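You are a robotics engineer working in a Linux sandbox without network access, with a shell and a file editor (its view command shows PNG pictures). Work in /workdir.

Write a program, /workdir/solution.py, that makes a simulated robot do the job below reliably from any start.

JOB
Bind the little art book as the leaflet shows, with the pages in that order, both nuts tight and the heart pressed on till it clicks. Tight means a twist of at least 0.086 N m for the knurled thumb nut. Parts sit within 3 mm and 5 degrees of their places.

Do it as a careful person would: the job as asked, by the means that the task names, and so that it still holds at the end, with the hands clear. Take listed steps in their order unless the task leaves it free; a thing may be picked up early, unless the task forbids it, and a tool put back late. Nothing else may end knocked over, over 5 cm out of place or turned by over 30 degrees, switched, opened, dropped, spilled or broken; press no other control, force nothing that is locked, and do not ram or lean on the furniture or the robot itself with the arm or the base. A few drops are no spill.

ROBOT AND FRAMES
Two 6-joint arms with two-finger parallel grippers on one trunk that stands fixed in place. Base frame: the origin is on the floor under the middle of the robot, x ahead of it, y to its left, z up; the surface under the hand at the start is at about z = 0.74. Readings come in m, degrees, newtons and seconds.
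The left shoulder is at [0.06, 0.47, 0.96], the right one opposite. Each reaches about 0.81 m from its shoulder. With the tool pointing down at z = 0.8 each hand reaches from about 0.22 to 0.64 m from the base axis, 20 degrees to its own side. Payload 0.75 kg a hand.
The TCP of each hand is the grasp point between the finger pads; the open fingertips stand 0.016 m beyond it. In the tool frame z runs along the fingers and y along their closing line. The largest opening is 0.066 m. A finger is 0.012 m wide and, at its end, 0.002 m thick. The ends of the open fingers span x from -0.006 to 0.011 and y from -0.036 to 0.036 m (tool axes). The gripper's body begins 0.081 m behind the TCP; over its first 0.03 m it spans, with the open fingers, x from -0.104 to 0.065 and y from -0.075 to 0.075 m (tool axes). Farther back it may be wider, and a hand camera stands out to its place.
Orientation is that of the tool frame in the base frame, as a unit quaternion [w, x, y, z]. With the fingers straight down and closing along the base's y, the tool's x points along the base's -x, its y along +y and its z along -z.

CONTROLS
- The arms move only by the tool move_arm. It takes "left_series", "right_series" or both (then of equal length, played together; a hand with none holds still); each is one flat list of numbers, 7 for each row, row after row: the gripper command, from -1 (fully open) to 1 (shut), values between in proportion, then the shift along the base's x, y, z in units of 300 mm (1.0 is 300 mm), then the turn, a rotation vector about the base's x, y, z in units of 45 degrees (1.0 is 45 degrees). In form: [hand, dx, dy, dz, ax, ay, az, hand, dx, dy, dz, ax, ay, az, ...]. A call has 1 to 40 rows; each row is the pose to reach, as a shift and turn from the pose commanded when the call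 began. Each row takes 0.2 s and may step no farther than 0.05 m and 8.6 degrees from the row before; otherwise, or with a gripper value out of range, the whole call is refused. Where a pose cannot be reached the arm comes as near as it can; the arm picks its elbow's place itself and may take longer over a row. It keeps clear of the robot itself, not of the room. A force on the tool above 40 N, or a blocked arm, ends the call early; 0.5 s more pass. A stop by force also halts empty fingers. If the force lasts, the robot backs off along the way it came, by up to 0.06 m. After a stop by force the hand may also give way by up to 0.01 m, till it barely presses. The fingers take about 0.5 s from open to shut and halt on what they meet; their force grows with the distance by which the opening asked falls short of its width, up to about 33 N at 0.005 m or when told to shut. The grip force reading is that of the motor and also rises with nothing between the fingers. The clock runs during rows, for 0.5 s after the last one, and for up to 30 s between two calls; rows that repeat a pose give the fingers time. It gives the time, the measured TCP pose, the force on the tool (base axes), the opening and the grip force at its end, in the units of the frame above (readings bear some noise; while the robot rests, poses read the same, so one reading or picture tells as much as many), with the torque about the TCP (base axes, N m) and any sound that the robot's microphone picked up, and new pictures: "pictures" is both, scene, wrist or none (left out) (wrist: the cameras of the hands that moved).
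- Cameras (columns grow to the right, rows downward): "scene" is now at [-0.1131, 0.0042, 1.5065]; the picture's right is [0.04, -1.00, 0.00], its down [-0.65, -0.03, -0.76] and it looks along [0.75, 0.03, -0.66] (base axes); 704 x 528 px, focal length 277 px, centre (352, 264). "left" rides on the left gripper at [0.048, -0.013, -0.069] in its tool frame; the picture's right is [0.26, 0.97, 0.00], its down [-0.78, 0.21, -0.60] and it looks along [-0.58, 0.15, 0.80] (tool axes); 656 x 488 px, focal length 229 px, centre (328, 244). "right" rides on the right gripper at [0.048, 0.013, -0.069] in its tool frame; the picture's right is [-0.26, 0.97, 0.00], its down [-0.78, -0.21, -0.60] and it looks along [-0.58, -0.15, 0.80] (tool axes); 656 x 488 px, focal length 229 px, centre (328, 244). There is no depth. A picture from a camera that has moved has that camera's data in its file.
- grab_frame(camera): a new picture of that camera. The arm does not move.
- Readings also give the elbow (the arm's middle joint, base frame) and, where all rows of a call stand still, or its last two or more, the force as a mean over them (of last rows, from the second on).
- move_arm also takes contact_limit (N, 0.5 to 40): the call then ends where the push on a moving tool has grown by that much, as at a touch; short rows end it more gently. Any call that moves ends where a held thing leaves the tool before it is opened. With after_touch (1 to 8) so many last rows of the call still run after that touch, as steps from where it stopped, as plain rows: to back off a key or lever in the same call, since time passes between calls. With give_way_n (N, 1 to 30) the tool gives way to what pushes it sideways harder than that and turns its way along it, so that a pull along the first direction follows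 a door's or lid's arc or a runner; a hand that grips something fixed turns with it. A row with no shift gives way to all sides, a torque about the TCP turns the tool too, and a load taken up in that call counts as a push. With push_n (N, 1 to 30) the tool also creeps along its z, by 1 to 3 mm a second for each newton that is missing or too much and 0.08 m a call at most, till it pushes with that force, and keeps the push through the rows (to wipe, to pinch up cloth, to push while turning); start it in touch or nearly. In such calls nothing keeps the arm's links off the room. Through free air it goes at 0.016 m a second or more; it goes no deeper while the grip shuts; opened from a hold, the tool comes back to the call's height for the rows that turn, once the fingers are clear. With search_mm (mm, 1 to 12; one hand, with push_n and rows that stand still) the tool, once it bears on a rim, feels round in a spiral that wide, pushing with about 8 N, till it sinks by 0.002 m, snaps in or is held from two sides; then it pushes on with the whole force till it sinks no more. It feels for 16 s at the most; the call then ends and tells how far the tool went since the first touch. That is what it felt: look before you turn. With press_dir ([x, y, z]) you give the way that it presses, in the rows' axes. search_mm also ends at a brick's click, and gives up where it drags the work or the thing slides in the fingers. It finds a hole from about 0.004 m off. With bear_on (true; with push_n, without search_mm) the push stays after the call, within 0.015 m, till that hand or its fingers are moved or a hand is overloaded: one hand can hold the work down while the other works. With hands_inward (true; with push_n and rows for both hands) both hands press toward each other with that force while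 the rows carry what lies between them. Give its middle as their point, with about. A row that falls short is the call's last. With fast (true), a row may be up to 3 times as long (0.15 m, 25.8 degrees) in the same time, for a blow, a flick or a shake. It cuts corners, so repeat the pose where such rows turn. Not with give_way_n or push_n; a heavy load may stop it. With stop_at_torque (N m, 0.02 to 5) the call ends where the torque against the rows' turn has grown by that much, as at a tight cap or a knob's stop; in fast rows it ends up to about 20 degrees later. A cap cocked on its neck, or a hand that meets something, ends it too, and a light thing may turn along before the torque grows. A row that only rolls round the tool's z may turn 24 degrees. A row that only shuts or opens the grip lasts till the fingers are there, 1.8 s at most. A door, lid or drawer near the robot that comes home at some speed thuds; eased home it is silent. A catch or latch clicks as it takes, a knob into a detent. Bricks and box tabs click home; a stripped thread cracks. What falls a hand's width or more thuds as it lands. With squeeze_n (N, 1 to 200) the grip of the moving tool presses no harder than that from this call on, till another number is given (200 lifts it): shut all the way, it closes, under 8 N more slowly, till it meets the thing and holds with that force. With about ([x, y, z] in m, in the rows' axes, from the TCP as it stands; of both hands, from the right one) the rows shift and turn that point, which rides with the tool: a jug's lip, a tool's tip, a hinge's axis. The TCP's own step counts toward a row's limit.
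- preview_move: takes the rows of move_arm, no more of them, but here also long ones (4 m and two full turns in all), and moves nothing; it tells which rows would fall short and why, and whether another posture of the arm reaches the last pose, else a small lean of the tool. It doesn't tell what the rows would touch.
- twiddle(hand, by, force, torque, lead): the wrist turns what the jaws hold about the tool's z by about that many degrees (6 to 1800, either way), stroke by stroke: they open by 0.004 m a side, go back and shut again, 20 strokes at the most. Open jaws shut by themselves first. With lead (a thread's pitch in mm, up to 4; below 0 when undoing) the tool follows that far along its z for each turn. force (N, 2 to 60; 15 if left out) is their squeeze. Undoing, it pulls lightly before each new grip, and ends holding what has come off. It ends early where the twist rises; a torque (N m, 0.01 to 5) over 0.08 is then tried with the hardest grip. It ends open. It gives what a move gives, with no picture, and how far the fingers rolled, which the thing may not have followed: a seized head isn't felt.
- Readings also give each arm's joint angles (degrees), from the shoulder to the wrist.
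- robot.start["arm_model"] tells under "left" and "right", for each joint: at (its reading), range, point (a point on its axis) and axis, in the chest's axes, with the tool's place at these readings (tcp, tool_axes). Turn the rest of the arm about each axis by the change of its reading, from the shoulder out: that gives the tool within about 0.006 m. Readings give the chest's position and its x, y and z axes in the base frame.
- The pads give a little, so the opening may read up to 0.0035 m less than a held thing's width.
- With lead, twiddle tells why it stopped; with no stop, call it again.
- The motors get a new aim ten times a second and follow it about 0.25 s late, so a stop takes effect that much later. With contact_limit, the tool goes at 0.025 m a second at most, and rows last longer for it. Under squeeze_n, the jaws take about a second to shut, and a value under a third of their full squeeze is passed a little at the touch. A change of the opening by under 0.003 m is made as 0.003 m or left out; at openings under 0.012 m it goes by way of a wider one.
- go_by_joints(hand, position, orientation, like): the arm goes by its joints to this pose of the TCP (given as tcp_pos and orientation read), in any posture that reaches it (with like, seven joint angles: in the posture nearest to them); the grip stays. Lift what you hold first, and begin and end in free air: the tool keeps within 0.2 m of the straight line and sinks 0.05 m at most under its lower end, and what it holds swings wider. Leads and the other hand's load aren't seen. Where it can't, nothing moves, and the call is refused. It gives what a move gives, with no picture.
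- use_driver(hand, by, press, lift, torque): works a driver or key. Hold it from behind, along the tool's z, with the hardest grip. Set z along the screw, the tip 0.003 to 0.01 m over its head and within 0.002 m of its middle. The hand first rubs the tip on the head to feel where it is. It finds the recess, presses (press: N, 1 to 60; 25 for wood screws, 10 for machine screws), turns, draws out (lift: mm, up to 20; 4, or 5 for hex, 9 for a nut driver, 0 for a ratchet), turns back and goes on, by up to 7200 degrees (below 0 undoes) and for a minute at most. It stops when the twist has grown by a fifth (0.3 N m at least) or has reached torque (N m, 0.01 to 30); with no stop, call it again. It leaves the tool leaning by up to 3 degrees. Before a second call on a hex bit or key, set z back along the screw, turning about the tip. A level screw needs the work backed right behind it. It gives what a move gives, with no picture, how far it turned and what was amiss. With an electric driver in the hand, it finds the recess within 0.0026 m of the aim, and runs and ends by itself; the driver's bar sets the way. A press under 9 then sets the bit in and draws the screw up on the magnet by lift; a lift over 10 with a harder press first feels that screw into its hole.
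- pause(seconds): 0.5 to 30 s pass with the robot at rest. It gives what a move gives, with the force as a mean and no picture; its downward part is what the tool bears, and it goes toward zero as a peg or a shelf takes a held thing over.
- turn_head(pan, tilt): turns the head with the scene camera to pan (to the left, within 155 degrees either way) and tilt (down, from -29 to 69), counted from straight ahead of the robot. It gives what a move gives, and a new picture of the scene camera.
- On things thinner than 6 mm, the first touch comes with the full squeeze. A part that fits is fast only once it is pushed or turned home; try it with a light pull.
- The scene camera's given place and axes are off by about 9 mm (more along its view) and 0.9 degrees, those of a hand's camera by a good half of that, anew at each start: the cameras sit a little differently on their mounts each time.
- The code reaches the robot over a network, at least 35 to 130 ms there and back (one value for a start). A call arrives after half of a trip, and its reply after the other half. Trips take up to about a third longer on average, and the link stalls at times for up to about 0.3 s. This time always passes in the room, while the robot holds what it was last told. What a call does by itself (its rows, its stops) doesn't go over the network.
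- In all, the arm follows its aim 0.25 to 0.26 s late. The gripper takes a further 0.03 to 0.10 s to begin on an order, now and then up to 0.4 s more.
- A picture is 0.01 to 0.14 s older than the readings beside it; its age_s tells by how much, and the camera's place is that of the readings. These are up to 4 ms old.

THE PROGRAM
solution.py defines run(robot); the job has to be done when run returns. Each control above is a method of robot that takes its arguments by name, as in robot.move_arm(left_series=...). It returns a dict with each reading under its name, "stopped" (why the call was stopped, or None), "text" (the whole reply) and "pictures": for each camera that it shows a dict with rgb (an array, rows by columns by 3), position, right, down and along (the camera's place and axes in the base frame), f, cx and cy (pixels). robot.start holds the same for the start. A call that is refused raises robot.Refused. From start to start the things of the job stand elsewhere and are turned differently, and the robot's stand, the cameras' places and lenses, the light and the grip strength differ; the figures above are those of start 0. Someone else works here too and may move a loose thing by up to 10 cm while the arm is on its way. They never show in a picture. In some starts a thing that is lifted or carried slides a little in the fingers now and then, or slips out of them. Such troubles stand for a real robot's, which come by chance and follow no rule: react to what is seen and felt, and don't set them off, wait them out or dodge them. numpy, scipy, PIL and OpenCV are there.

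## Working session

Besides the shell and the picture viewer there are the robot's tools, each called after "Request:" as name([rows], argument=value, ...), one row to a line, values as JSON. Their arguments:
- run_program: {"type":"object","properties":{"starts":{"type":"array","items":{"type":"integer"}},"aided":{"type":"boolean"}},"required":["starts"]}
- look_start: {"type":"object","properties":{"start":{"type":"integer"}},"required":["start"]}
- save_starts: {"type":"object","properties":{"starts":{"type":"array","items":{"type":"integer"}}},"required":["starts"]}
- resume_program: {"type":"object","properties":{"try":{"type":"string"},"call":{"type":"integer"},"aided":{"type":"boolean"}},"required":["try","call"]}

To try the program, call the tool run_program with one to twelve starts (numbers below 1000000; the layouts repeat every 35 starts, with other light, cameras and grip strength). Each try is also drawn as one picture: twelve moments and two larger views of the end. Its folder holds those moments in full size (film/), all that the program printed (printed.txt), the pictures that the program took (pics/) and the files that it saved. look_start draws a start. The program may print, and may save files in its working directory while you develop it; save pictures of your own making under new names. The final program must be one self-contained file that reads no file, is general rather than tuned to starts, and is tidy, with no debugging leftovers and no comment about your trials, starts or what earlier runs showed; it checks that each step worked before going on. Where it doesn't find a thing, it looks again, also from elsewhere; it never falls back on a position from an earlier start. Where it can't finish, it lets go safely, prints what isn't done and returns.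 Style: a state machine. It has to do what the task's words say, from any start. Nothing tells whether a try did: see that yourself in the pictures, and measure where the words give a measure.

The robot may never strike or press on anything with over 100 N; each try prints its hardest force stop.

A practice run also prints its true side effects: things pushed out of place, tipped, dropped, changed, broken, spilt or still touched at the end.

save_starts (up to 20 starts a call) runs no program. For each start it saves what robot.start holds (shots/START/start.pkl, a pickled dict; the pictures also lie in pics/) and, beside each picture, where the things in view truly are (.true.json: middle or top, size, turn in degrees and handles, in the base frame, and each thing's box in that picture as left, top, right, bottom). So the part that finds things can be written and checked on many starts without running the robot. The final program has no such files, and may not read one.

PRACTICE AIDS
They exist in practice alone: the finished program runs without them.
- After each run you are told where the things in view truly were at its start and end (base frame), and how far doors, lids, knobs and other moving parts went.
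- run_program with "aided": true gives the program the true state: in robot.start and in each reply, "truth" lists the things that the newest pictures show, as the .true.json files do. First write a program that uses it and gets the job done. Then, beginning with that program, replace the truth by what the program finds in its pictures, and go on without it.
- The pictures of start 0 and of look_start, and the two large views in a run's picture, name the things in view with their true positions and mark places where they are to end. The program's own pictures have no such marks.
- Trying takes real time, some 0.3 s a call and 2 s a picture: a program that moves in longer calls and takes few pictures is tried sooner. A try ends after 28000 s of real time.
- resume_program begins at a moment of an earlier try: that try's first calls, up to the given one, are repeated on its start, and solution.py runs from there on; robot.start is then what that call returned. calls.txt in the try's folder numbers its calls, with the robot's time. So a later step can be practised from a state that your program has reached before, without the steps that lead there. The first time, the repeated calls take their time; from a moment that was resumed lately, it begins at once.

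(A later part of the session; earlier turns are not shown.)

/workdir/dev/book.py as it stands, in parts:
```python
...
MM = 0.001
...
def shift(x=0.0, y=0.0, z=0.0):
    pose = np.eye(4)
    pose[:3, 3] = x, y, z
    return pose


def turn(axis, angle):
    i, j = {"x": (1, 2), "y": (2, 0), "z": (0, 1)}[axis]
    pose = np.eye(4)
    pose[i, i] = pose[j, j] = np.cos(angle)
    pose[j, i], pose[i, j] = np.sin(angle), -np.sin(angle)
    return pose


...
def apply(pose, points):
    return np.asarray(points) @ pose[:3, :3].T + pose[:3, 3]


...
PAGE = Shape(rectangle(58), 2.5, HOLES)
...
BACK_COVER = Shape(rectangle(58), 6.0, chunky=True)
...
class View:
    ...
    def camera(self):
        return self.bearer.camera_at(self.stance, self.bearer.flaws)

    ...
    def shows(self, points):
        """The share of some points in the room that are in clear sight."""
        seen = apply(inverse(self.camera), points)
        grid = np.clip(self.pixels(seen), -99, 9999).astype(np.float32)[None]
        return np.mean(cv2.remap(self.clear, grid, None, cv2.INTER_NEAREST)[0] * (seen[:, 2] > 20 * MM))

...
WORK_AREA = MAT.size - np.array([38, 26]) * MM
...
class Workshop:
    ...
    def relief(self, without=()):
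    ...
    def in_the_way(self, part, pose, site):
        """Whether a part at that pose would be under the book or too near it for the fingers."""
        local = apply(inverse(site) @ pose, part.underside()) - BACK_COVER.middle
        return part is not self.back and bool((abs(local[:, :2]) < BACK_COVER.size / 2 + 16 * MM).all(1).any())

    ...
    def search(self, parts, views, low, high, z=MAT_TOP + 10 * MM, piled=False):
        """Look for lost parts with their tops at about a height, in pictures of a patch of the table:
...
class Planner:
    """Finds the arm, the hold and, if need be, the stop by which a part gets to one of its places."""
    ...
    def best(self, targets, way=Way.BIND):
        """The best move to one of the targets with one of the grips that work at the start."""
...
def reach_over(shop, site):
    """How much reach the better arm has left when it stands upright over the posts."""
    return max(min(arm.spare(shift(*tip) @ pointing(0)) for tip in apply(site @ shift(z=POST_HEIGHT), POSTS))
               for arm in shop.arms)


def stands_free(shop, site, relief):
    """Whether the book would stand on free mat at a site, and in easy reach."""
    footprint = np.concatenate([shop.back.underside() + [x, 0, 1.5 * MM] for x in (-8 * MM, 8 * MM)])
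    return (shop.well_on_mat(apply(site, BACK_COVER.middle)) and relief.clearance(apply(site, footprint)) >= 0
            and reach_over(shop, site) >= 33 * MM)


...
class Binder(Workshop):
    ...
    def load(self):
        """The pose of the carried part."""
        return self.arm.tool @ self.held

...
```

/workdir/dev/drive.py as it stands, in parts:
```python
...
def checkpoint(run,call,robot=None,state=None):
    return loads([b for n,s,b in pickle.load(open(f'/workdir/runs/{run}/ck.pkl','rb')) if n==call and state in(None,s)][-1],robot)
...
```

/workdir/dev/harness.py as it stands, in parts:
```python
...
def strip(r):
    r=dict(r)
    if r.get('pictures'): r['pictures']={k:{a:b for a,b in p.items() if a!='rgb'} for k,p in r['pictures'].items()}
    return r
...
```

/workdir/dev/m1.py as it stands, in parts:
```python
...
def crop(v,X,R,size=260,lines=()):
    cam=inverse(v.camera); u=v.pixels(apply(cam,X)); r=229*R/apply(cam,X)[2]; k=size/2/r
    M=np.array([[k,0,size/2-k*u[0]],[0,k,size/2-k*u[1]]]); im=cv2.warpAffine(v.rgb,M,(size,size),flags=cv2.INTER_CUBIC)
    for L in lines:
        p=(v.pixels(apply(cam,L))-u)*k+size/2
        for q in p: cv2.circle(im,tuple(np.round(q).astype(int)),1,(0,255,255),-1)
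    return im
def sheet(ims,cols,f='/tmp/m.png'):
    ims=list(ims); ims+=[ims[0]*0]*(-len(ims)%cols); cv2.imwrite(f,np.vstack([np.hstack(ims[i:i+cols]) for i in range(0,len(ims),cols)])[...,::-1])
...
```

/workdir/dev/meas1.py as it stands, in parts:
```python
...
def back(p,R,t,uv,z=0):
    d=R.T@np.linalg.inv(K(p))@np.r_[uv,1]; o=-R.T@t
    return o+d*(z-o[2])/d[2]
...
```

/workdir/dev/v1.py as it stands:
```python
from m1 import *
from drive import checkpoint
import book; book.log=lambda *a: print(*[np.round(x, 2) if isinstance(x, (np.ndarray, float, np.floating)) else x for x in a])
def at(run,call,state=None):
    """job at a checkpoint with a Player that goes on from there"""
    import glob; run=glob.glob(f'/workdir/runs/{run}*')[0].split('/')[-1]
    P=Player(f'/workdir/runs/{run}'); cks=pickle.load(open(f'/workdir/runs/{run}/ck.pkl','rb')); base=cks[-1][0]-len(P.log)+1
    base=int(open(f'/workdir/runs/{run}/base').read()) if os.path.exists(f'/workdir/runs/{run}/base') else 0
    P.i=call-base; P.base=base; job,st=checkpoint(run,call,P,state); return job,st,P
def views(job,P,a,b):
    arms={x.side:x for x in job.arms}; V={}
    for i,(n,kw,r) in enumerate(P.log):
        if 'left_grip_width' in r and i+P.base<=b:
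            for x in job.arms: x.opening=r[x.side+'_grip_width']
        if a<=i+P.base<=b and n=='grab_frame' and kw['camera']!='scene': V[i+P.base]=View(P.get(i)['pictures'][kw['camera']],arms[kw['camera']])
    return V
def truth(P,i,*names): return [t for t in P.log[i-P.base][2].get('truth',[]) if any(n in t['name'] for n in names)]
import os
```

```bash
cd /workdir; cat > dev/y1.py <<'E'
import glob,re,numpy as np
n=0; ev=[]
for f in sorted(glob.glob('/workdir/runs/0[45]*/notes.txt')):
    run=f.split('/')[-2]
    if run[:3] not in('046','048','051','054','055','057'): continue
    name=None; hs=[]
    def flush(extra=''):
        global n
        if hs or extra:
            n+=1
            a=np.array(hs) if hs else np.zeros((0,6))
            if extra or len(a)>1 and abs(np.diff(a,axis=0)[:,:3]).max()>2 or len(a) and abs(a[0,:3]).max()>4: print(run,name,[list(map(float,np.round(h,1))) for h in a],extra)
    for l in open(f):
        if l.startswith('PLAN'): flush(); hs=[]; name=' '.join(l.split()[1:5])
        if l.startswith('  in hand'): hs.append(np.array(re.search(r'\[(.*)\]',l).group(1).split(),float))
        if l.startswith('SETBACK') and ('left the tool' in l or 'does not show' in l or 'stayed behind' in l): flush(l[8:90].strip()); hs=[]
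    flush()
print(n)
E
python3 dev/y1.py | cut -c1-250
```

```text
046_start1 spacer right BIND [ [[1.3, -0.1, -1.0, 0.2, 0.2, 0.8], [0.3, -0.0, 1.4, 0.1, 0.1, 1.1]] 
046_start3 yellow page right BIND [[-0.2, 0.2, 0.4, 0.1, -0.0, -0.1], [-1.6, -0.0, 3.4, -0.2, 0.6, -0.5]] 
046_start3 red page left BIND [[0.2, -0.1, -0.9, 0.0, -0.2, 0.1], [-0.8, 0.1, 1.6, 0.6, -1.2, 0.9]] 
046_start3 nut left BIND [384.29 [[-4.0, -0.1, -1.5, 0.0, -0.0, 0.0]] SCREW Setback('a move was cut short: stopped in row 13 (left hand): the held thing
046_start6 spacer right BIND [ [[2.2, -0.2, -4.4, -0.3, -0.2, -0.2], [2.2, -0.2, -4.3, -0.5, -0.1, -0.3]] 
046_start6 pink page right BIND [[3.6, -0.0, -1.4, -0.1, 0.2, 0.1], [2.3, -0.0, 3.6, 0.1, -3.0, 0.2]] 
046_start8 front cover right BIND [[4.3, 0.0, -2.0, -0.2, -0.3, -0.3], [4.3, -0.0, -1.7, 0.1, -0.3, -0.1]] 
048_start35 spacer left BIND [411.98 [[2.4, 0.2, -4.6, 0.2, 0.6, 0.0], [2.4, 0.1, -4.5, -0.2, 0.6, -0.0]] 
048_start41 back cover left BIND [] SET_DOWN Setback('a move was cut short: stopped in row 6 (left hand): the held thi
048_start41 yellow page right BIND [[1.5, -0.0, -0.4, -0.1, -0.2, -0.0]] THREAD Setback('the yellow page does not show in the hand')
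048_start41 yellow page right BIND [[1.6, 0.0, -0.4, -0.2, 0.0, 0.0]] THREAD Setback('the yellow page does not show in the hand')
048_start41 yellow page right BIND [[1.4, -0.0, -0.3, -0.1, 0.3, -0.0]] THREAD Setback('the yellow page does not show in the hand')
048_start41 yellow page right BIND [[2.5, -0.0, -1.7, -0.2, -0.2, -0.0]] THREAD Setback('the yellow page does not show in the hand')
048_start41 yellow page right BIND [[2.2, -0.0, -1.5, 0.1, -0.1, 0.0]] THREAD Setback('the yellow page does not show in the hand')
048_start41 yellow page right BIND [[2.0, -0.0, -1.4, 0.1, 0.1, 0.0]] THREAD Setback('the yellow page does not show in the hand')
048_start41 yellow page right BIND [[0.5, -0.1, -0.2, -0.6, -0.0, 0.0]] THREAD Setback('the yellow page does not show in the hand')
048_start41 yellow page right BIND [[0.1, -0.0, 0.0, -0.1, 0.1, 0.0]] THREAD Setback('the yellow page does not show in the hand')
048_start41 yellow page right BIND [[-0.1, -0.0, 0.3, 0.1, -0.1, 0.0]] THREAD Setback('the yellow page does not show in the hand')
048_start41 yellow page right BIND [[2.8, -0.1, -1.9, -0.4, -0.1, -0.1]] THREAD Setback('the yellow page does not show in the hand')
048_start41 yellow page right BIND [[2.3, 0.0, -1.9, 0.0, 0.7, 0.0]] THREAD Setback('the yellow page does not show in the hand')
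048_start41 yellow page right BIND [[2.4, -0.0, -1.4, -0.1, -0.1, 0.1]] THREAD Setback('the yellow page does not show in the hand')
048_start41 yellow page right BIND [[1.1, 0.0, -0.3, 0.0, 0.2, 0.1]] THREAD Setback('the yellow page does not show in the hand')
048_start41 yellow page right BIND [[1.2, -0.0, -0.0, 0.2, -0.2, 0.0]] THREAD Setback('the yellow page does not show in the hand')
048_start41 yellow page right BIND [[1.1, -0.0, 0.2, 0.2, -0.4, -0.1]] THREAD Setback('the yellow page does not show in the hand')
048_start41 yellow page right BIND [[0.6, 0.0, -1.4, 0.3, -0.0, 0.1]] THREAD Setback('the yellow page does not show in the hand')
048_start41 yellow page right BIND [[0.9, -0.0, -1.3, 0.1, -0.5, -0.1]] THREAD Setback('the yellow page does not show in the hand')
048_start41 yellow page right BIND [[1.0, -0.0, -1.2, -0.1, -0.6, 0.1]] THREAD Setback('the yellow page does not show in the hand')
048_start41 yellow page right BIND [[2.4, -0.1, -2.2, -0.4, 0.0, 0.2]] THREAD Setback('the yellow page does not show in the hand')
048_start41 yellow page right BIND [[2.5, -0.1, -2.1, -0.5, 0.6, 0.4]] THREAD Setback('the yellow page does not show in the hand')
048_start41 yellow page right BIND [[2.0, -0.1, -1.9, -0.2, 0.3, 0.3]] THREAD Setback('the yellow page does not show in the hand')
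048_start41 yellow page right BIND [[1.3, -0.1, -0.5, -0.3, -0.1, -0.1]] THREAD Setback('the yellow page does not show in the hand')
048_start41 yellow page right BIND [[1.0, -0.0, -0.4, 0.0, 0.0, -0.1]] THREAD Setback('the yellow page does not show in the hand')
048_start41 yellow page right BIND [[1.0, -0.0, -0.0, 0.0, -0.4, -0.2]] THREAD Setback('the yellow page does not show in the hand')
048_start43 blue page left BIND [[-1.4, 0.1, -0.2, 0.2, -0.2, 0.0], [-1.5, 0.1, -0.2, 0.2, 0.0, -0.0]] THREAD Setback('a move was cut short: stopped in row 1 (left hand): the held thing
048_start54 spacer left BIND [ [[4.5, -0.1, -2.5, 0.0, -0.1, 0.1], [4.5, -0.0, -2.5, 0.2, -0.2, 0.3]] 
048_start54 front cover left BIND [[2.1, -0.0, -1.7, 0.3, -0.0, 0.2]] THREAD Setback('a move was cut short: stopped in row 12 (left hand): the held thin
051_start71 nut left BIND [534.58 [[0.3, -0.1, 1.6, 0.0, -0.0, -0.0], [0.8, -0.1, 0.6, 0.0, 0.0, -0.0], [-0.8, -0.2, 1.2, 0.0, -0.0, -0.0], [-1.2, -0.0, 1.7, -0.0, -0.0, 0.0], [-1.9, 0.3, 2.7, -0.0, -0.0, -0.0], [-2.8, 0.5, 4.1, -0.0, -0.0, -0.0]] SC
051_start72 green page left BIND [[-1.0, 0.0, -0.8, 0.2, -0.0, 0.6], [-1.6, -0.0, 2.1, 0.1, -2.1, 0.7]] 
051_start72 spacer right BIND [ [[-0.1, -0.2, -0.4, -0.1, 0.2, 0.3], [-1.0, -0.1, 2.1, 0.2, 0.1, 0.8]] 
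051_start72 red page left BIND [[-1.6, -0.1, -1.1, -0.2, -0.2, 0.3]] THREAD Setback('a move was cut short: stopped in row 4 (left hand): the held thing
051_start74 front cover left BIND [[2.2, -0.2, -2.0, -0.3, -0.4, 0.2], [-0.8, -0.2, 5.9, -0.5, -0.8, -0.2]] 
051_start78 spacer right BIND [ [[4.3, -0.1, -1.2, 0.2, 0.3, -0.0], [4.5, -0.1, -1.3, 0.1, 0.1, -0.1]] 
051_start79 heart left SET_DOWN [583.26 [[2.2, -0.1, -5.6, 0.2, 1.8, 1.0]] 
051_start84 pink page right BIND [[1.0, 0.2, -1.3, 0.3, 0.5, 0.1], [-0.6, 0.2, 1.8, 0.4, 1.9, 0.6]] 
051_start87 nut left BIND [323.13 [[0.7, 0.0, -1.0, -0.0, -0.0, -0.0]] SCREW Setback('a move was cut short: stopped in row 6 (left hand): the held thing
051_start87 nut left BIND [383.28 [[3.4, -1.1, 0.3, 0.0, -0.0, 0.0], [2.6, -0.6, 3.0, 0.0, -0.0, 0.0]] 
051_start88 spacer right SET_DOWN [577.61 [[2.7, -0.1, -4.7, -0.1, 0.5, -0.2]] 
051_start88 front cover left BIND [[2.3, 0.1, -4.1, 0.4, 0.1, 0.1], [2.2, 0.1, -4.0, 0.3, -0.0, 0.2]] 
054_start110 pink page right BIND [[2.2, -0.0, -2.4, -0.3, 0.3, 0.3], [-0.1, 0.0, 3.2, -0.1, -0.5, 1.0]] 
054_start110 red page left BIND [[-2.1, 0.0, -1.4, 0.4, -0.5, -0.2]] THREAD Setback('a move was cut short: stopped in row 15 (left hand): the held thin
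054_start70 spacer right SET_DOWN [ [[2.2, 0.1, -4.1, -0.0, 0.1, -0.3]] 
054_start77 spacer left BIND [374.43 [[1.1, -0.0, -2.0, -0.1, 0.3, 0.3], [0.2, 0.1, 0.1, -0.0, 0.6, 0.2]] 
054_start77 nut left BIND [449.78 [[-1.6, 0.0, 1.8, 0.0, -0.0, -0.0], [-0.7, -0.2, -0.3, 0.0, 0.0, 0.0]] 
054_start78 front cover right DRAG [] DRAG Setback('a move was cut short: stopped in row 4 (right hand): the held thing
054_start80 spacer right BIND [ [[0.2, 0.0, -1.3, -1.2, -0.3, -1.4], [-0.8, -0.2, 0.9, -0.2, 1.3, -0.7]] 
054_start80 green page left BIND [[0.3, -0.0, 1.7, 0.6, 0.3, 0.4]] THREAD Setback('a move was cut short: stopped in row 1 (left hand): the held thing
054_start80 red page left BIND [[0.6, -0.2, -1.3, -0.0, -0.1, 0.2], [-0.5, 0.2, 1.8, 1.1, -1.3, 1.0]] 
054_start85 nut left BIND [310.15 [[-0.0, 0.1, -1.6, -0.0, -0.0, -0.0], [1.2, -0.3, -3.8, 0.0, -0.0, 0.0]] 
054_start87 back cover left BIND [] PICK Setback('a move was cut short: stopped in row 4 (left hand): the held thing l
054_start87 spacer left BIND [342.4 [[3.7, -0.0, -4.2, 0.2, 0.4, 0.0], [3.6, 0.0, -4.1, 0.3, 0.4, 0.0]] 
054_start87 front cover left BIND [[2.9, -0.0, -4.6, 0.2, -0.2, 0.1], [2.9, 0.0, -4.4, 0.4, -0.3, 0.3]] 
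054_start87 nut left BIND [280.64 [[0.7, -0.0, -1.4, -0.0, 0.0, -0.0], [3.4, -0.9, -0.4, 0.0, -0.0, -0.0], [2.8, -0.8, 0.5, 0.0, -0.0, -0.0], [1.3, -0.4, 4.3, 0.0, -0.0, -0.0]] 
054_start87 nut left BIND [462.4 [] PICK Setback('a move was cut short: stopped in row 4 (left hand): the held thing l
054_start87 nut left BIND [467.5 [[-0.1, -0.1, -0.3, 0.0, 0.0, 0.0], [0.2, -0.1, -0.6, 0.0, 0.0, 0.0], [0.3, -0.2, -0.7, 0.0, 0.0, -0.0], [0.3, -0.1, -0.8, 0.0, 0.0, -0.0], [0.3, -0.2, -0.8, 0.0, -0.0, -0.0], [-0.0, -0.2, -0.3, 0.0, -0.0, -0.0], [0.6
054_start89 nut left BIND [283.1 [[0.9, -0.2, 1.2, 0.0, -0.0, -0.0], [0.5, -0.1, 1.6, 0.0, -0.0, -0.0], [1.2, -0.3, 1.0, 0.0, 0.0, -0.0], [1.8, -0.5, 0.4, 0.0, 0.0, -0.0], [1.8, -0.5, -0.0, 0.0, 0.0, -0.0], [1.6, -0.1, -0.1, 0.0, -0.0, -0.0]] SET_DOW
054_start89 nut left BIND [342.09 [[0.6, -0.3, 1.2, 0.0, -0.0, -0.0], [0.2, 0.0, 1.2, 0.0, -0.0, 0.0], [-0.2, -0.2, 1.9, 0.0, -0.0, -0.0], [-0.6, 0.1, 2.1, 0.0, -0.0, -0.0], [-0.7, 0.1, 2.7, 0.0, -0.0, -0.0], [-0.6, 0.2, 2.0, -0.0, -0.0, -0.0], [-1.2
055_start106 spacer right BIND [ [[1.7, -0.2, -4.8, -0.0, -0.2, -0.5], [1.6, -0.2, -4.8, -0.0, -0.2, -0.6]] 
055_start108 spacer right BIND [ [[-0.0, 0.2, -1.4, 0.2, 0.8, 0.1], [0.9, 0.0, -3.7, 0.1, -1.0, 0.2]] 
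055_start109 blue page left BIND [[-0.8, 0.0, -0.9, -0.1, -0.2, 0.2]] THREAD Setback('a move was cut short: stopped in row 11 (left hand): the held thin
055_start109 blue page left BIND [[-1.4, 0.0, -1.5, 0.4, -0.4, -0.1], [-1.6, 0.1, -1.5, 0.8, -0.3, 0.1]] SEAT Setback('a move was cut short: stopped in row 14 (left hand): the held thing
055_start109 blue page left BIND [] SEAT Setback('a move was cut short: stopped in row 3 (left hand): the held thing l
055_start112 green page left BIND [[-1.6, -0.1, -1.6, -0.1, -0.3, 0.3], [-3.1, -0.1, 2.0, 0.4, -0.9, 1.0]] 
055_start116 spacer right BIND [ [[-0.1, 0.0, -0.7, -0.1, 0.7, 0.1], [-1.1, 0.1, 1.8, 0.4, 0.9, 0.8]] 
055_start116 orange page left BIND [[0.1, -0.1, -0.5, 0.0, -0.3, 0.1]] THREAD Setback('a move was cut short: stopped in row 10 (left hand): the held thin
055_start118 spacer right BIND [ [[-0.0, 0.1, -1.6, 0.0, 0.4, 0.1]] THREAD Setback('a move was cut short: stopped in row 9 (right hand): the held thin
055_start123 spacer left BIND [439.65 [[5.2, -0.2, -3.0, 0.2, 0.1, -0.6], [5.0, -0.2, -3.0, -0.1, 0.2, -0.9]] 
055_start123 spacer left BIND [393.72 [[0.6, -0.1, -0.1, -0.0, 0.2, -0.0], [-0.4, -0.2, 2.0, -0.3, -1.0, -0.5]] 
055_start123 pink page left BIND [[0.8, -0.2, -0.4, 0.0, 0.1, -0.5], [0.2, -0.2, 2.2, -0.0, -2.3, -0.2]] 
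055_start123 nut left BIND [384.61 [[-0.6, 0.0, 1.6, -0.0, 0.0, -0.0], [0.6, -0.3, -0.5, 0.0, -0.0, 0.0]] 
055_start70 spacer left BIND [430.11 [[-0.2, -0.2, -1.6, 0.0, -2.7, 0.4], [-1.0, -0.1, 0.6, -0.5, 0.3, 0.1]] 
055_start70 spacer right SET_DOWN [ [[2.7, -0.1, -4.7, -0.2, -1.7, -0.5]] 
055_start70 spacer left BIND [413.29 [[4.4, 0.1, -3.3, 0.2, 0.2, 0.4], [4.1, 0.1, -3.2, 0.1, 0.5, 0.3]] 
057_start141 back cover left BIND [] PICK Setback('a move was cut short: stopped in row 9 (left hand): the held thing l
057_start152 orange page left BIND [[0.5, 0.1, -2.0, -0.0, -0.0, 0.1], [1.0, 0.5, 4.6, 0.5, 0.8, 0.9]] THREAD Setback('a move was cut short: stopped in row 10 (left hand): the held thin
1286
```

```bash
cd /workdir; for s in 146 147 149 150 155 157; do echo == $s; n=$(grep -n "DROP" runs/057_start$s/notes.txt | tail -n 1 | cut -d: -f1); tail -n +$n runs/057_start$s/notes.txt | grep -v "home\|examine \(nut\|heart\)" | head -n 14 | cut -c1-150; grep -c DROP runs/057_start$s/notes.txt; done; for s in 141 143 146 147 149 150 155 157; do grep "^@" runs/057_start$s/notes.txt | tail -n 12 | tr '\n' ' '; echo; done
```

```text
== 146
DROP spacer 8 10 4
SETBACK THREAD Setback('injected drop') 
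@ 337 RECOVER 346
@ 340 SEARCH 347
   examine purple page 2 132 0.87 [2.5  1.84] [369.75  60.58 759.55] [ -0.9    0.18 -88.37]
   examine yellow page 3 148 0.82 [10.37  1.98] [392.14 -71.08 755.46] [  1.18   0.28 -86.48]
   examine spacer 3 189 0.94 [8.16 3.15] [408.88  -3.11 754.21] [ 0.8   4.3  90.81]
   examine pink page 1 44 0.59 [0.83 0.7 ] [491.99 -69.84 754.14] [ -0.67   7.13 -86.03]
   examine pink page 1 44 0.59 [0.85 0.71] [492.   -69.74 754.04] [ -0.6    6.86 -86.08]
   examine pink page 1 47 0.64 [0.83 0.7 ] [491.98 -69.79 754.19] [ -0.53   6.89 -86.09]
   examine pink page 1 43 0.58 [0.83 0.7 ] [492.   -69.84 754.26] [ -0.32   7.14 -86.05]
  searched 0.12 5 ['pink page']
@ 356 LOCATE 366
   examine purple page 2 130 0.8 [2.5  1.78] [369.87  60.47 760.4 ] [  0.21  -0.3  -88.42]
2
== 147
DROP purple page 5 11 3
SETBACK THREAD Setback('injected drop') 
@ 321 RECOVER 315
@ 324 SEARCH 316
   examine green page 2 102 0.6 [1.33 0.58] [311.96 420.85 755.11] [  0.08   0.4  -93.73]
   examine purple page 2 156 0.92 [8.46 1.97] [334.9  447.6  756.38] [ -6.63   0.51 -86.39]
   examine green page 3 154 0.65 [1.22 0.74] [311.99 420.86 755.28] [  0.28   0.47 -93.69]
   examine green page 3 154 0.65 [1.22 0.74] [311.99 420.86 755.28] [  0.28   0.47 -93.69]
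   examine green page 2 101 0.59 [1.33 0.59] [311.96 420.83 755.15] [  0.12   0.44 -93.74]
   examine green page 4 30 0.1 [0.6  0.42] [230.92 430.86 761.49] [ 0.18 -0.1   3.89]
   examine green page 2 101 0.59 [1.34 0.59] [311.96 420.84 755.22] [  0.15   0.53 -93.72]
  searched 0.12 5 ['green page']
@ 339 LOCATE 330
   examine spacer 2 118 0.84 [2.5  3.07] [398.21 267.48 758.68] [  1.94   0.04 100.17]
3
== 149
DROP blue page 4 8 1
SETBACK THREAD Setback('injected drop') 
@ 200 RECOVER 240
@ 203 SEAT 241
  seated 90 0.98 [-11.97  -1.74  -0.02] [-0.25 -0.2  -0.25]
  seated 40 0.23 [ 0.32 -3.62  1.04] [ 4.19 -0.3  -0.18]
@ 210 SEARCH 244
   examine back cover 5 110 0.37 [0.74 0.03] [329.29  65.31 751.83] [ -3.06   0.39 -91.52]
   examine blue page 5 315 0.86 [6.67 1.98] [317.25  63.99 754.49] [  0.09  -0.32 -91.78]
   examine back cover 3 68 0.36 [0.   0.66] [408.62 226.71 757.11] [-13.06  -1.07  -2.79]
   examine back cover 3 48 0.31 [1.65 0.67] [ 305.65 -100.44  748.36] [ -0.68   0.44 -91.96]
   examine back cover 5 123 0.34 [0.14 0.87] [315.31 178.26 746.84] [  0.39   0.58 -91.8 ]
   examine back cover 6 100 0.29 [2.05 0.13] [335.5   64.88 757.79] [-7.17 -0.2  88.37]
   examine back cover 4 8 0.03 [0.11 0.52] [242.3  105.3  752.05] [ -3.     2.08 -88.81]
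1
== 150
DROP blue page 5 8 1
SETBACK THREAD Setback('injected drop') 
@ 195 RECOVER 234
@ 198 SEARCH 235
   examine back cover 2 62 0.54 [2.22 0.42] [331.31  65.29 750.75] [ -1.61  -0.53 -91.69]
   examine blue page 2 60 0.43 [4.05 1.17] [337.71  59.66 752.75] [ -3.14   0.23 -91.75]
   examine back cover 3 17 0.11 [0.07 0.91] [240.93   5.44 757.2 ] [ -3.07   2.14 -93.8 ]
   examine back cover 3 67 0.34 [0.   0.77] [404.1  214.78 754.78] [-4.36  0.82 -1.39]
   examine back cover 2 7 0.05 [0.04 0.93] [238.69 108.43 751.73] [  0.18   1.12 -89.99]
   examine back cover 3 73 0.34 [0.01 0.89] [310.86 168.58 762.  ] [ 21.56   1.02 -91.89]
   examine back cover 2 35 0.3 [1.03 0.51] [ 306.2  -103.    764.03] [ -0.56   4.65 -92.24]
   examine back cover 1 48 0.63 [2.18 0.43] [331.16  65.27 750.94] [ -0.41  -0.15 -91.79]
   examine back cover 3 62 0.31 [0.   0.71] [400.77 175.43 748.44] [ -6.18   0.07 177.95]
   examine back cover 2 21 0.17 [0.56 0.33] [ 311.18 -133.75  760.02] [  3.1   -3.19 178.53]
1
== 155
DROP blue page 6 17 1
SETBACK THREAD Setback('injected drop') 
@ 196 RECOVER 251
@ 199 SEARCH 252
   examine green page 2 174 0.95 [8.1  1.98] [313.83 329.76 755.43] [ -0.17   0.15 -95.  ]
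   examine blue page 3 212 0.96 [5.77 1.97] [391.83 287.13 754.05] [  0.33   5.51 -91.04]
  searched 0.12 5 []
@ 214 LOCATE 262
   examine back cover 2 131 0.86 [2.78 1.92] [300.28 104.26 751.07] [ -0.84  -0.41 -93.32]
  located [ 0.13  0.26 -0.93] [-0.36  0.86  0.  ]
@ 219 PLAN 267
SETBACK PLAN TypeError("can't multiply sequence by non-int of type 'numpy.bool'") Traceback (most recent call last):
  File "/workdir/dev/book.py", line 1718, in step
    return getattr(self, "do_" + state.name.lower())()
1
== 157
DROP purple page 10 13 3
SETBACK THREAD Setback('injected drop') 
@ 280 RECOVER 313
@ 283 SEARCH 314
   examine spacer 4 238 0.89 [2.5  2.93] [403.7  282.35 758.48] [-0.69 -0.06 91.17]
   examine spacer 4 221 0.96 [9.55 3.12] [439.07 325.26 750.12] [ 0.28 -0.06 89.49]
   examine purple page 3 186 0.9 [4.48 1.98] [365.82 270.95 762.57] [ 16.23   0.07 -87.98]
  searched 0.12 5 []
@ 298 LOCATE 328
   examine spacer 2 124 0.87 [2.5  3.06] [403.78 282.67 757.95] [ 0.28  0.3  91.29]
  located [ 0.08  0.32 -0.55] [-0.3   0.28  0.12]
@ 303 PLAN 332
PLAN purple page left SET_DOWN [346.63 270.28 756.98] [526.38 412.09 755.18] 0.51
@ 303 LOOK 332
2
@ 304 LOOK 332 @ 310 PICK 336 @ 321 THREAD 341 @ 325 RECOVER 346 @ 328 SEARCH 347 @ 344 LOCATE 368 @ 350 PLAN 377 @ 350 SEARCH 379 @ 365 LOCATE 393 @ 370 PLAN 399 @ 370 FINISH 400 @ 371 DONE 402 
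@ 277 LOOK 296 @ 283 PICK 301 @ 294 THREAD 305 @ 298 RECOVER 311 @ 301 SEARCH 311 @ 316 LOCATE 320 @ 321 PLAN 325 @ 321 SEARCH 326 @ 336 LOCATE 334 @ 341 PLAN 338 @ 341 FINISH 341 @ 342 DONE 343 
@ 337 RECOVER 346 @ 340 SEARCH 347 @ 356 LOCATE 366 @ 361 PLAN 370 @ 361 LOOK 371 @ 366 PICK 374 @ 378 THREAD 381 @ 398 SEAT 395 @ 400 PLAN 395 @ 400 SEARCH 395 @ 580 FINISH 598 @ 581 DONE 604 
@ 723 SEARCH 625 @ 738 LOCATE 636 @ 743 PLAN 641 @ 743 RECOVER 641 @ 744 SEARCH 641 @ 759 LOCATE 652 @ 764 PLAN 655 @ 764 RECOVER 655 @ 765 SEARCH 656 @ 780 LOCATE 668 @ 785 PLAN 671 @ 786 DONE 672 
@ 172 LOCATE 222 @ 178 PLAN 227 @ 178 LOOK 228 @ 183 PICK 231 @ 194 THREAD 235 @ 200 RECOVER 240 @ 203 SEAT 241 @ 210 SEARCH 244 @ 226 LOCATE 265 @ 232 SEARCH 272 @ 412 FINISH 539 @ 413 DONE 545 
@ 156 SET_DOWN 202 @ 168 LOCATE 212 @ 174 PLAN 218 @ 174 LOOK 220 @ 179 PICK 224 @ 189 THREAD 229 @ 195 RECOVER 234 @ 198 SEARCH 235 @ 214 LOCATE 252 @ 220 SEARCH 258 @ 400 FINISH 561 @ 401 DONE 572 
@ 529 LOCATE 505 @ 534 PLAN 509 @ 534 RECOVER 509 @ 535 SEARCH 510 @ 550 LOCATE 521 @ 555 PLAN 525 @ 555 RECOVER 525 @ 556 SEARCH 525 @ 571 LOCATE 534 @ 576 PLAN 539 @ 576 RECOVER 539 @ 577 DONE 540 
@ 687 SEARCH 592 @ 702 LOCATE 599 @ 707 PLAN 602 @ 707 RECOVER 602 @ 708 SEARCH 603 @ 723 LOCATE 611 @ 728 PLAN 614 @ 728 RECOVER 614 @ 729 SEARCH 615 @ 744 LOCATE 624 @ 749 PLAN 627 @ 750 DONE 629 
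```

```bash
cd /workdir/dev; cat > y2.py <<'E'
from v1 import *
book.log=lambda *a:None
ims=[]
for s,call,end in (141,328,344),(143,301,316),(146,340,356),(147,324,339),(149,210,226),(150,198,214),(155,199,214),(157,283,298):
    job,st,P=at(f'057_start{s}',call); V=views(job,P,call,end+6); c=np.r_[job.trouble[:2],0.76]
    vs=sorted((v for v in V.values() if v.shows(c[None])),key=lambda v:np.linalg.norm(v.camera[:3,3]-c))
    ims+=[crop(v,c,0.11,330) for v in vs[:2]]
sheet(ims,4)
E
python3 y2.py
```

```text
(no output)
```

View /tmp/m.png

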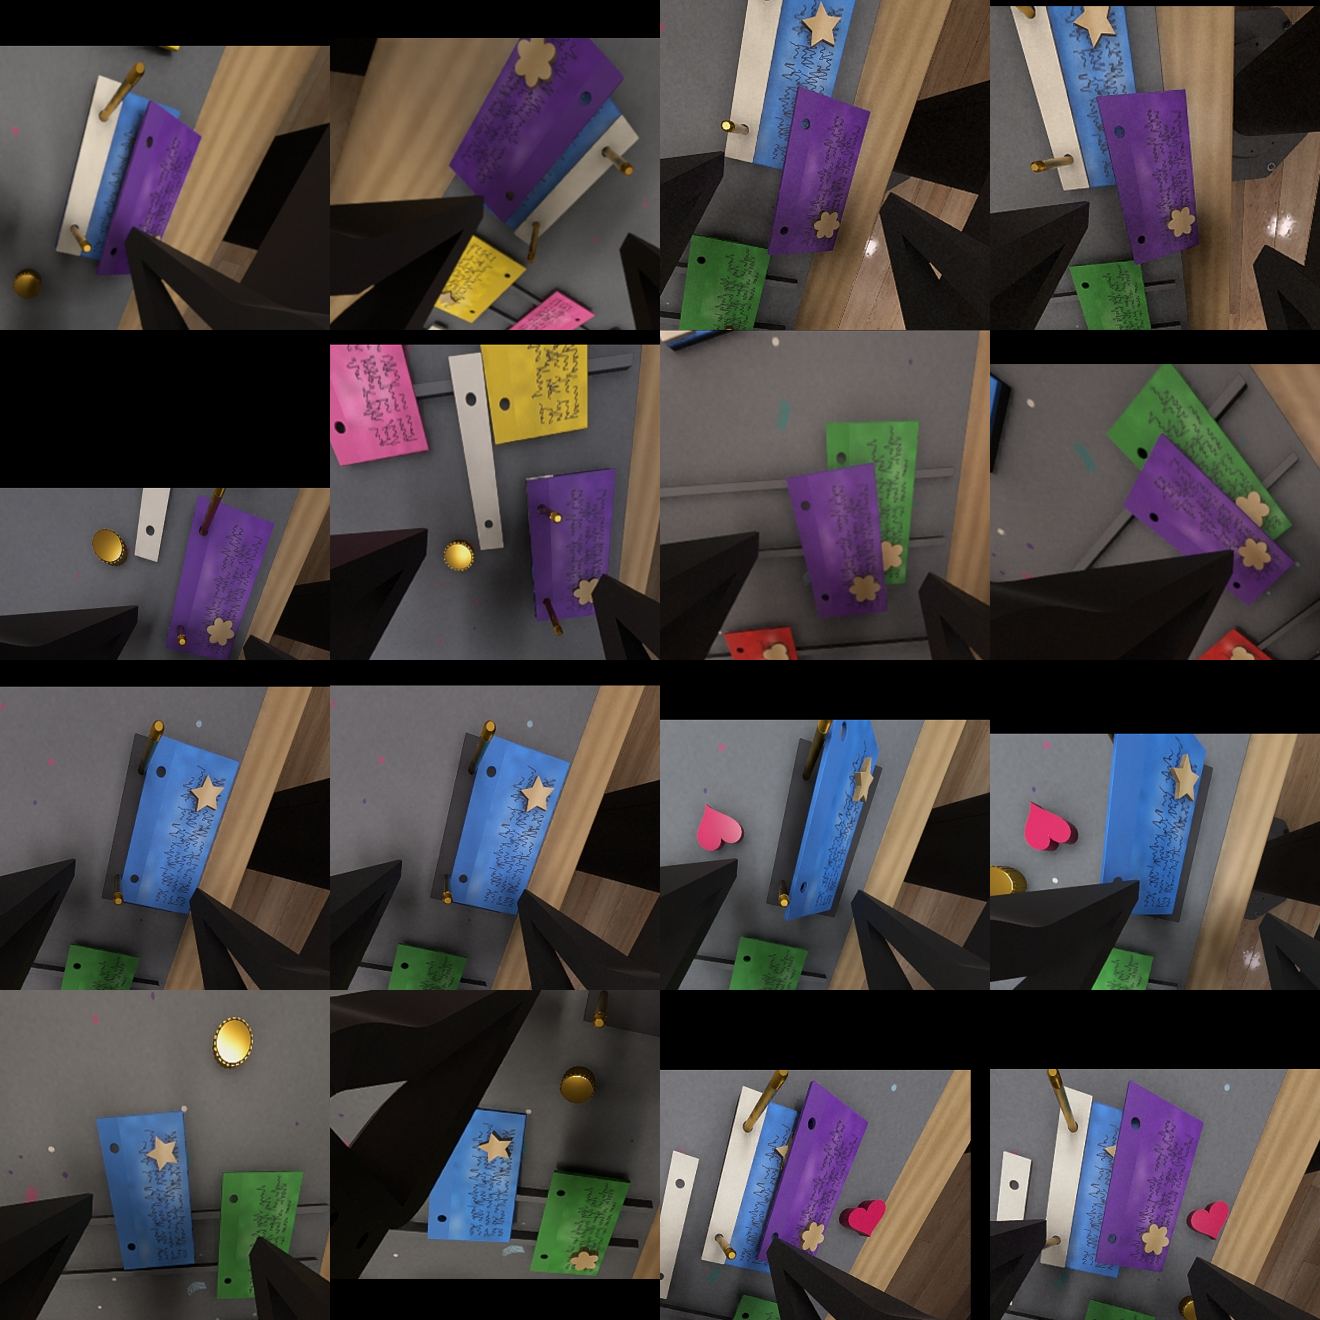

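```bash
cd /workdir; n=$(grep -n "^@ 400 SEARCH" runs/057_start146/notes.txt | cut -d: -f1); tail -n +$n runs/057_start146/notes.txt | grep "pink\|searched" | head -n 14 | cut -c1-150; cd dev; cat > y3.py <<'E'
from v1 import *
book.log=lambda *a:None
job,st,P=at('057_start146',400,'SEARCH'); V=views(job,P,400,440); p=job.pages[2]; c=p.middle; print(c, p.pose)
vs=sorted((v for v in V.values() if v.shows(c[None])),key=lambda v:np.linalg.norm(v.camera[:3,3]-c))
sheet([crop(v,c,0.1,330,[apply(p.pose,PAGE.points)]) for v in vs[:4]],4)
E
python3 y3.py; cat ../src/d_room.py
```

```text
   examine pink page 3 152 0.65 [1.43 0.98] [492.26 -68.29 755.51] [ -0.23   0.17 -86.45]
   examine pink page 3 159 0.68 [1.43 0.98] [492.27 -68.34 755.5 ] [ -0.07   0.13 -86.43]
   examine pink page 3 157 0.67 [1.43 0.98] [492.25 -68.25 755.6 ] [ -0.03   0.13 -86.41]
   examine pink page 2 10 0.05 [1.33 1.69] [481.1  -74.22 773.9 ] [  0.23   4.96 -97.  ]
  searched 0.12 5 ['pink page']
   examine pink page 3 155 0.66 [1.43 0.98] [492.27 -68.23 755.55] [ -0.23   0.13 -86.43]
   examine pink page 3 155 0.66 [1.43 0.98] [492.27 -68.23 755.55] [ -0.23   0.13 -86.43]
   examine pink page 3 154 0.66 [1.43 0.98] [492.26 -68.27 755.56] [ -0.11   0.12 -86.43]
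   examine pink page 2 10 0.05 [1.04 1.66] [481.25 -74.99 773.59] [  0.66   5.19 -95.81]
  searched 0.25 13 ['pink page']
   examine pink page 3 161 0.69 [1.43 0.98] [492.27 -68.34 755.48] [ -0.13   0.14 -86.44]
   examine pink page 3 161 0.69 [1.43 0.98] [492.27 -68.34 755.48] [ -0.13   0.14 -86.44]
   examine pink page 3 157 0.67 [1.43 0.98] [492.27 -68.23 755.58] [ -0.11   0.13 -86.4 ]
   examine pink page 2 8 0.04 [1.29 1.69] [480.77 -74.21 774.17] [ -1.16   4.89 -96.61]
[ 0.47 -0.07  0.76] [[ 0.06  1.    0.    0.49]
 [-1.    0.06  0.   -0.07]
 [ 0.    0.    1.    0.76]
 [ 0.    0.    0.    1.  ]]
# ---------------------------------------------------------------------------------------------
# Room to move
# ---------------------------------------------------------------------------------------------

STAND_FRONT, STAND_TOP = 0.168, 0.83
BODY = np.array([[x, y, z] for z in (-75, -110, -160, -220) for x in np.linspace(-110, 70, 16)
                 for y in np.linspace(-80, 80, 15) if z == -75 or abs(y) == 80 or x in (-110, 70)]) * MM


@functools.lru_cache
def hand_points(opening, fineness=8):
    lines = [np.linspace(a, b, fineness) for piece in FINGER_PIECES for a, b in itertools.combinations(piece, 2)]
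    finger = np.concatenate(lines) * MM + [0, opening / 2, 0]
    return np.concatenate([finger, finger * [1, -1, 1], BODY])


def keeps_off_stand(arm, tool, opening):
    """The robot will not bring a hand, as it reckons it, close to its own stand."""
    if tool[0, 3] > 0.4:
        return True
    x, _, z = apply(arm.chain(arm.joints_for(tool))[-1], hand_points(opening)).T
    return not np.any((x < STAND_FRONT + 15 * MM) & (z < STAND_TOP + 15 * MM))


class Relief:
    """The heights of what is on the table, as a grid."""

    cell, low = 1.5 * MM, np.array([0.0, -0.7])

    def __init__(self, other=None):
        self.heights = np.full((700, 1100), TABLE_TOP, np.float32) if other is None else other.heights.copy()

    def cells(self, points):
        return np.clip(np.round((points[..., :2] - self.low) / self.cell), 0, [699, 1099]).astype(np.int32)

    def add(self, corners, margin, z=None):
        """Enter a convex body with a margin round it; it is as high as its highest corner."""
        hull = cv2.convexHull(self.cells(np.asarray(corners))[:, ::-1].copy())
        mask = cv2.fillConvexPoly(np.zeros(self.heights.shape, np.uint8), hull, 1)
        cv2.polylines(mask, [hull], True, 1, max(1, round(2 * margin / self.cell)))
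        np.maximum(self.heights, np.max(corners, axis=0)[2] if z is None else z, out=self.heights, where=mask > 0)

    def clearance(self, points):
        rows, columns = self.cells(points).T
        return (points[:, 2] - self.heights[rows, columns]).min()
```

View /tmp/m.png

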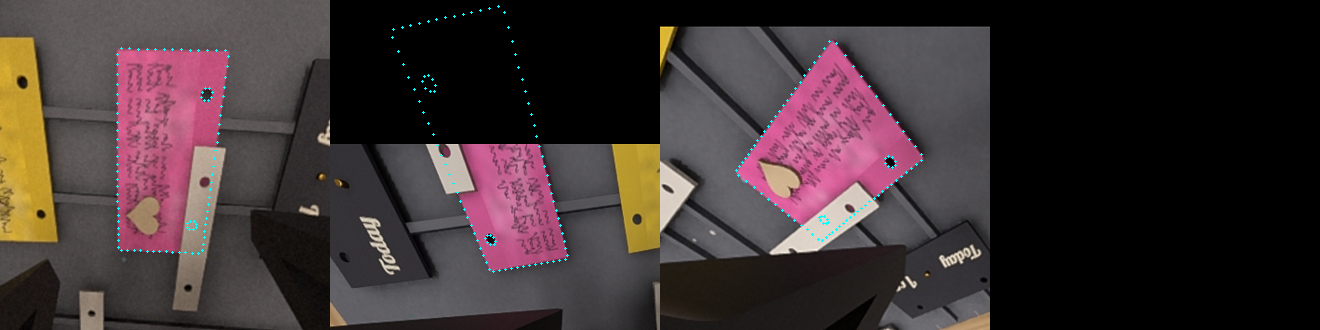

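```bash
cd /workdir; sed -n 107,125p runs/057_start146/notes.txt | cut -c1-150; grep -n "^PLAN\|searched" runs/057_start146/notes.txt | tail -n 12 | cut -c1-120;  n=$(grep -n "^@ 400 SEARCH" runs/057_start146/notes.txt | cut -d: -f1); tail -n +$n runs/057_start146/notes.txt | grep "spacer" | head -n 8 | cut -c1-150
```

```text
DROP spacer 5 11 2
SETBACK THREAD Setback('injected drop') 
@ 190 RECOVER 239
@ 193 SEARCH 240
   examine pink page 2 117 0.66 [1.51 0.91] [492.06 -68.01 755.85] [  0.4   -0.13 -86.55]
   examine yellow page 3 215 0.88 [10.84  1.98] [392.12 -70.75 755.13] [ -0.05  -0.01 -86.46]
   examine front cover 4 143 0.66 [2.15 2.09 2.1  2.1 ] [591.8  -66.28 756.66] [  0.5    0.54 -88.39]
   examine spacer 4 237 0.95 [7.35 3.11] [ 497.89 -112.02  759.38] [ 1.39 -0.06 91.56]
   examine pink page 2 117 0.66 [1.51 0.91] [492.03 -68.01 755.84] [  0.36  -0.12 -86.56]
   examine pink page 2 117 0.66 [1.51 0.91] [492.03 -68.01 755.84] [  0.36  -0.12 -86.56]
   examine pink page 2 118 0.66 [1.52 0.91] [492.04 -68.01 755.83] [  0.39  -0.14 -86.57]
   examine pink page 2 114 0.64 [1.51 0.91] [492.04 -68.02 755.85] [  0.37  -0.08 -86.56]
  searched 0.12 5 ['pink page']
@ 208 LOCATE 253
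   examine blue page 2 139 0.84 [2.5  1.86] [371.07  57.94 754.08] [  0.36   0.07 -87.62]
  located [-0.29  0.14 -0.42] [ 0.08 -0.35 -0.  ]
@ 214 PLAN 259
PLAN spacer right BIND [ 475.97 -214.19  757.  ] [371.07  57.94 761.5 ] 0.34
@ 214 LOOK 261
119:  searched 0.12 5 ['pink page']
124:PLAN spacer right BIND [ 475.97 -214.19  757.  ] [371.07  57.94 761.5 ] 0.34
172:PLAN purple page left BIND [358.49 422.27 755.5 ] [371.15  57.38 764.  ] 0.0
206:PLAN spacer right BIND [ 521.96 -212.97  757.  ] [369.49  60.29 768.  ] 0.34
241:  searched 0.12 5 ['pink page']
246:PLAN spacer left BIND [408.88  -3.11 754.21] [369.87  60.47 768.  ] 0.0
284:  searched 0.12 5 ['pink page']
299:  searched 0.25 13 ['pink page']
318:  searched 0.9 29 ['pink page']
326:  searched 0.12 5 ['pink page']
341:  searched 0.25 13 ['pink page']
360:  searched 0.9 29 ['pink page']
   examine spacer 4 219 0.96 [6.49 3.15] [ 497.88 -112.06  759.58] [ 0.63 -0.02 91.6 ]
   examine spacer 2 118 0.8 [2.5  2.94] [369.94  60.53 764.41] [ 0.72 -0.09 91.09]
   examine spacer 6 345 0.93 [9.9  3.12] [ 613.95 -210.56  756.64] [-0.06  0.05 91.53]
   examine spacer 4 215 0.94 [6.5  3.15] [ 497.88 -112.06  759.56] [ 0.49 -0.03 91.6 ]
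   examine spacer 3 168 0.99 [10.17  3.13] [ 338.2  -217.88  757.19] [ 0.37 -0.13 91.47]
   examine spacer 5 315 0.87 [11.12  3.13] [ 430.1  -215.55  756.77] [ 1.01  0.   91.5 ]
   examine spacer 3 211 0.96 [11.23  3.15] [ 384.09 -216.79  756.93] [ 1.37  0.01 91.54]
   examine spacer 2 121 0.82 [2.5  2.94] [369.94  60.53 764.4 ] [ 0.55 -0.07 91.07]
```

```bash
cd /workdir/dev; cat > y4.py <<'E'
from v1 import *
import glob,sys
book.log=lambda *a:None
for d in sorted(glob.glob('/workdir/runs/055_start*'))+sorted(glob.glob('/workdir/runs/057_start*')):
    run=d.split('/')[-1]; cks=pickle.load(open(d+'/ck.pkl','rb')); n=[n for n,s,b in cks if s=='PLAN'][0]
    shop,st=checkpoint(run,n,None,'PLAN')
    if shop.back.pose is None or any(p.pose is None for p in shop.parts): continue
    small, half = [*shop.nuts, shop.heart], WORK_AREA / 2
    bare = shop.relief(without=[shop.back, *small])
    planners = [Planner(shop, part, [shop.back, *small]) for part in (*shop.pages, *shop.spacers, shop.front)]
    sites = [shop.mat @ shift(x, y, BACK_COVER.thickness) @ shift(*-BACK_COVER.middle) for x in np.arange(-half[0], half[0], 0.024) for y in np.arange(0.035 - half[1], half[1] - 0.035, 0.015)]
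    def cost(site):
        if not stands_free(shop, site, bare): return np.inf
        moves = [planner.best([site @ shift(z=7 * MM) @ turn("z", yaw) for yaw in np.arange(planner.part.shape.symmetry) * np.pi]) for planner in planners]
        return (sum(min(move.cost, 3) if move else 3 for move in moves) + 4 * max(0, 1 - reach_over(shop, site) / (100 * MM)) + sum(2 * shop.in_the_way(part, part.pose, site) for part in small) + 2)
    R=[(apply(s,BACK_COVER.middle),cost(s),reach_over(shop,s)) for s in sites]
    out=[]
    for lo in (0,0.33,0.35,0.37,0.39,0.42):
        c=min([r for r in R if r[0][0]>=lo],key=lambda r:r[1]); out.append(f'({c[0][0]*1000:.0f},{c[0][1]*1000:.0f}) c{c[1]:.1f} r{c[2]*1000:.0f}')
    print(run[-3:],'mat near %.0f'%(1000*(shop.mat[0,3]-0.165)),' | '.join(out),flush=True)
E
time timeout 500 python3 y4.py
```

```text
106 mat near 246 (295,82) c3.1 r100 | (340,59) c5.3 r57 | (355,60) c7.1 r49 | (370,60) c8.8 r40 | (400,85) c17.5 r41 | (473,159) c28.7 r40
107 mat near 260 (305,91) c7.1 r100 | (335,89) c9.3 r82 | (350,88) c12.5 r72 | (380,86) c15.3 r53 | (395,85) c16.9 r42 | (431,179) c23.1 r84
108 mat near 275 (323,59) c4.2 r63 | (338,36) c4.7 r34 | (353,60) c7.4 r47 | (382,85) c14.6 r49 | (397,85) c16.9 r39 | (435,422) cinf r134
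109 mat near 271 (348,333) c9.2 r115 | (348,333) c9.2 r115 | (363,333) c9.2 r120 | (378,333) c9.2 r125 | (393,333) c9.2 r130 | (423,333) c9.2 r140
112 mat near 219 (374,292) c11.9 r121 | (374,292) c11.9 r121 | (374,292) c11.9 r121 | (374,292) c11.9 r121 | (464,313) c13.9 r127 | (464,313) c13.9 r127
116 mat near 225 (288,29) c6.9 r53 | (333,52) c9.5 r51 | (363,52) c12.3 r34 | (379,76) c14.1 r44 | (394,75) c15.9 r34 | (429,435) cinf r136
118 mat near 276 (323,38) c6.2 r45 | (338,38) c6.7 r38 | (351,63) c9.9 r51 | (381,65) c12.3 r34 | (393,402) cinf r125 | (423,404) cinf r135
123 mat near 262 (384,266) c13.7 r126 | (384,266) c13.7 r126 | (384,266) c13.7 r126 | (384,266) c13.7 r126 | (399,267) c13.7 r131 | (446,197) c14.5 r80
t70 mat near 361 (453,143) c32.2 r42 | (453,143) c32.2 r42 | (453,143) c32.2 r42 | (453,143) c32.2 r42 | (453,143) c32.2 r42 | (453,143) c32.2 r42
t87 mat near 275 (384,287) c12.8 r122 | (384,287) c12.8 r122 | (384,287) c12.8 r122 | (384,287) c12.8 r122 | (399,286) c12.8 r127 | (429,286) c12.8 r138
t89 mat near 275 (398,261) c14.5 r126 | (398,261) c14.5 r126 | (398,261) c14.5 r126 | (398,261) c14.5 r126 | (398,261) c14.5 r126 | (428,261) c14.5 r133
141 mat near 245 (293,83) c3.1 r101 | (339,60) c5.3 r57 | (354,60) c7.1 r49 | (383,85) c15.0 r51 | (398,85) c17.5 r42 | (471,159) c28.7 r40
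143 mat near 276 (324,60) c4.2 r64 | (339,36) c4.7 r36 | (354,60) c7.4 r48 | (383,85) c14.5 r50 | (398,85) c16.9 r40 | (421,422) cinf r129
144 mat near 269 (332,332) c9.2 r111 | (332,332) c9.2 r111 | (362,333) c9.2 r120 | (377,333) c9.2 r125 | (392,333) c9.2 r130 | (422,333) c9.2 r141
146 mat near 302 (352,51) c8.0 r41 | (352,51) c8.0 r41 | (352,51) c8.0 r41 | (381,76) c15.5 r44 | (396,77) c17.7 r35 | (424,150) c28.6 r69
147 mat near 220 (451,312) c11.9 r140 | (451,312) c11.9 r140 | (451,312) c11.9 r140 | (451,312) c11.9 r140 | (451,312) c11.9 r140 | (451,312) c11.9 r140
149 mat near 261 (310,65) c3.6 r78 | (339,40) c4.7 r41 | (355,64) c7.2 r52 | (370,63) c9.0 r42 | (401,86) c15.9 r41 | (427,421) cinf r125
150 mat near 261 (310,53) c5.5 r65 | (340,52) c6.8 r49 | (355,52) c8.0 r40 | (371,75) c12.5 r50 | (397,411) cinf r125 | (427,409) cinf r136
152 mat near 254 (304,-64) c3.1 r78 | (334,-63) c3.8 r62 | (364,-62) c5.7 r44 | (379,-62) c6.7 r35 | (395,371) cinf r113 | (425,372) cinf r123
155 mat near 219 (280,106) c9.6 r129 | (355,102) c11.5 r83 | (355,102) c11.5 r83 | (385,101) c13.9 r63 | (400,100) c15.4 r53 | (451,217) c19.7 r93
157 mat near 275 (384,285) c12.8 r122 | (384,285) c12.8 r122 | (384,285) c12.8 r122 | (384,285) c12.8 r122 | (399,285) c12.8 r128 | (429,284) c12.8 r139
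real	0m56.596s
user	0m56.586s
sys	0m0.118s
```

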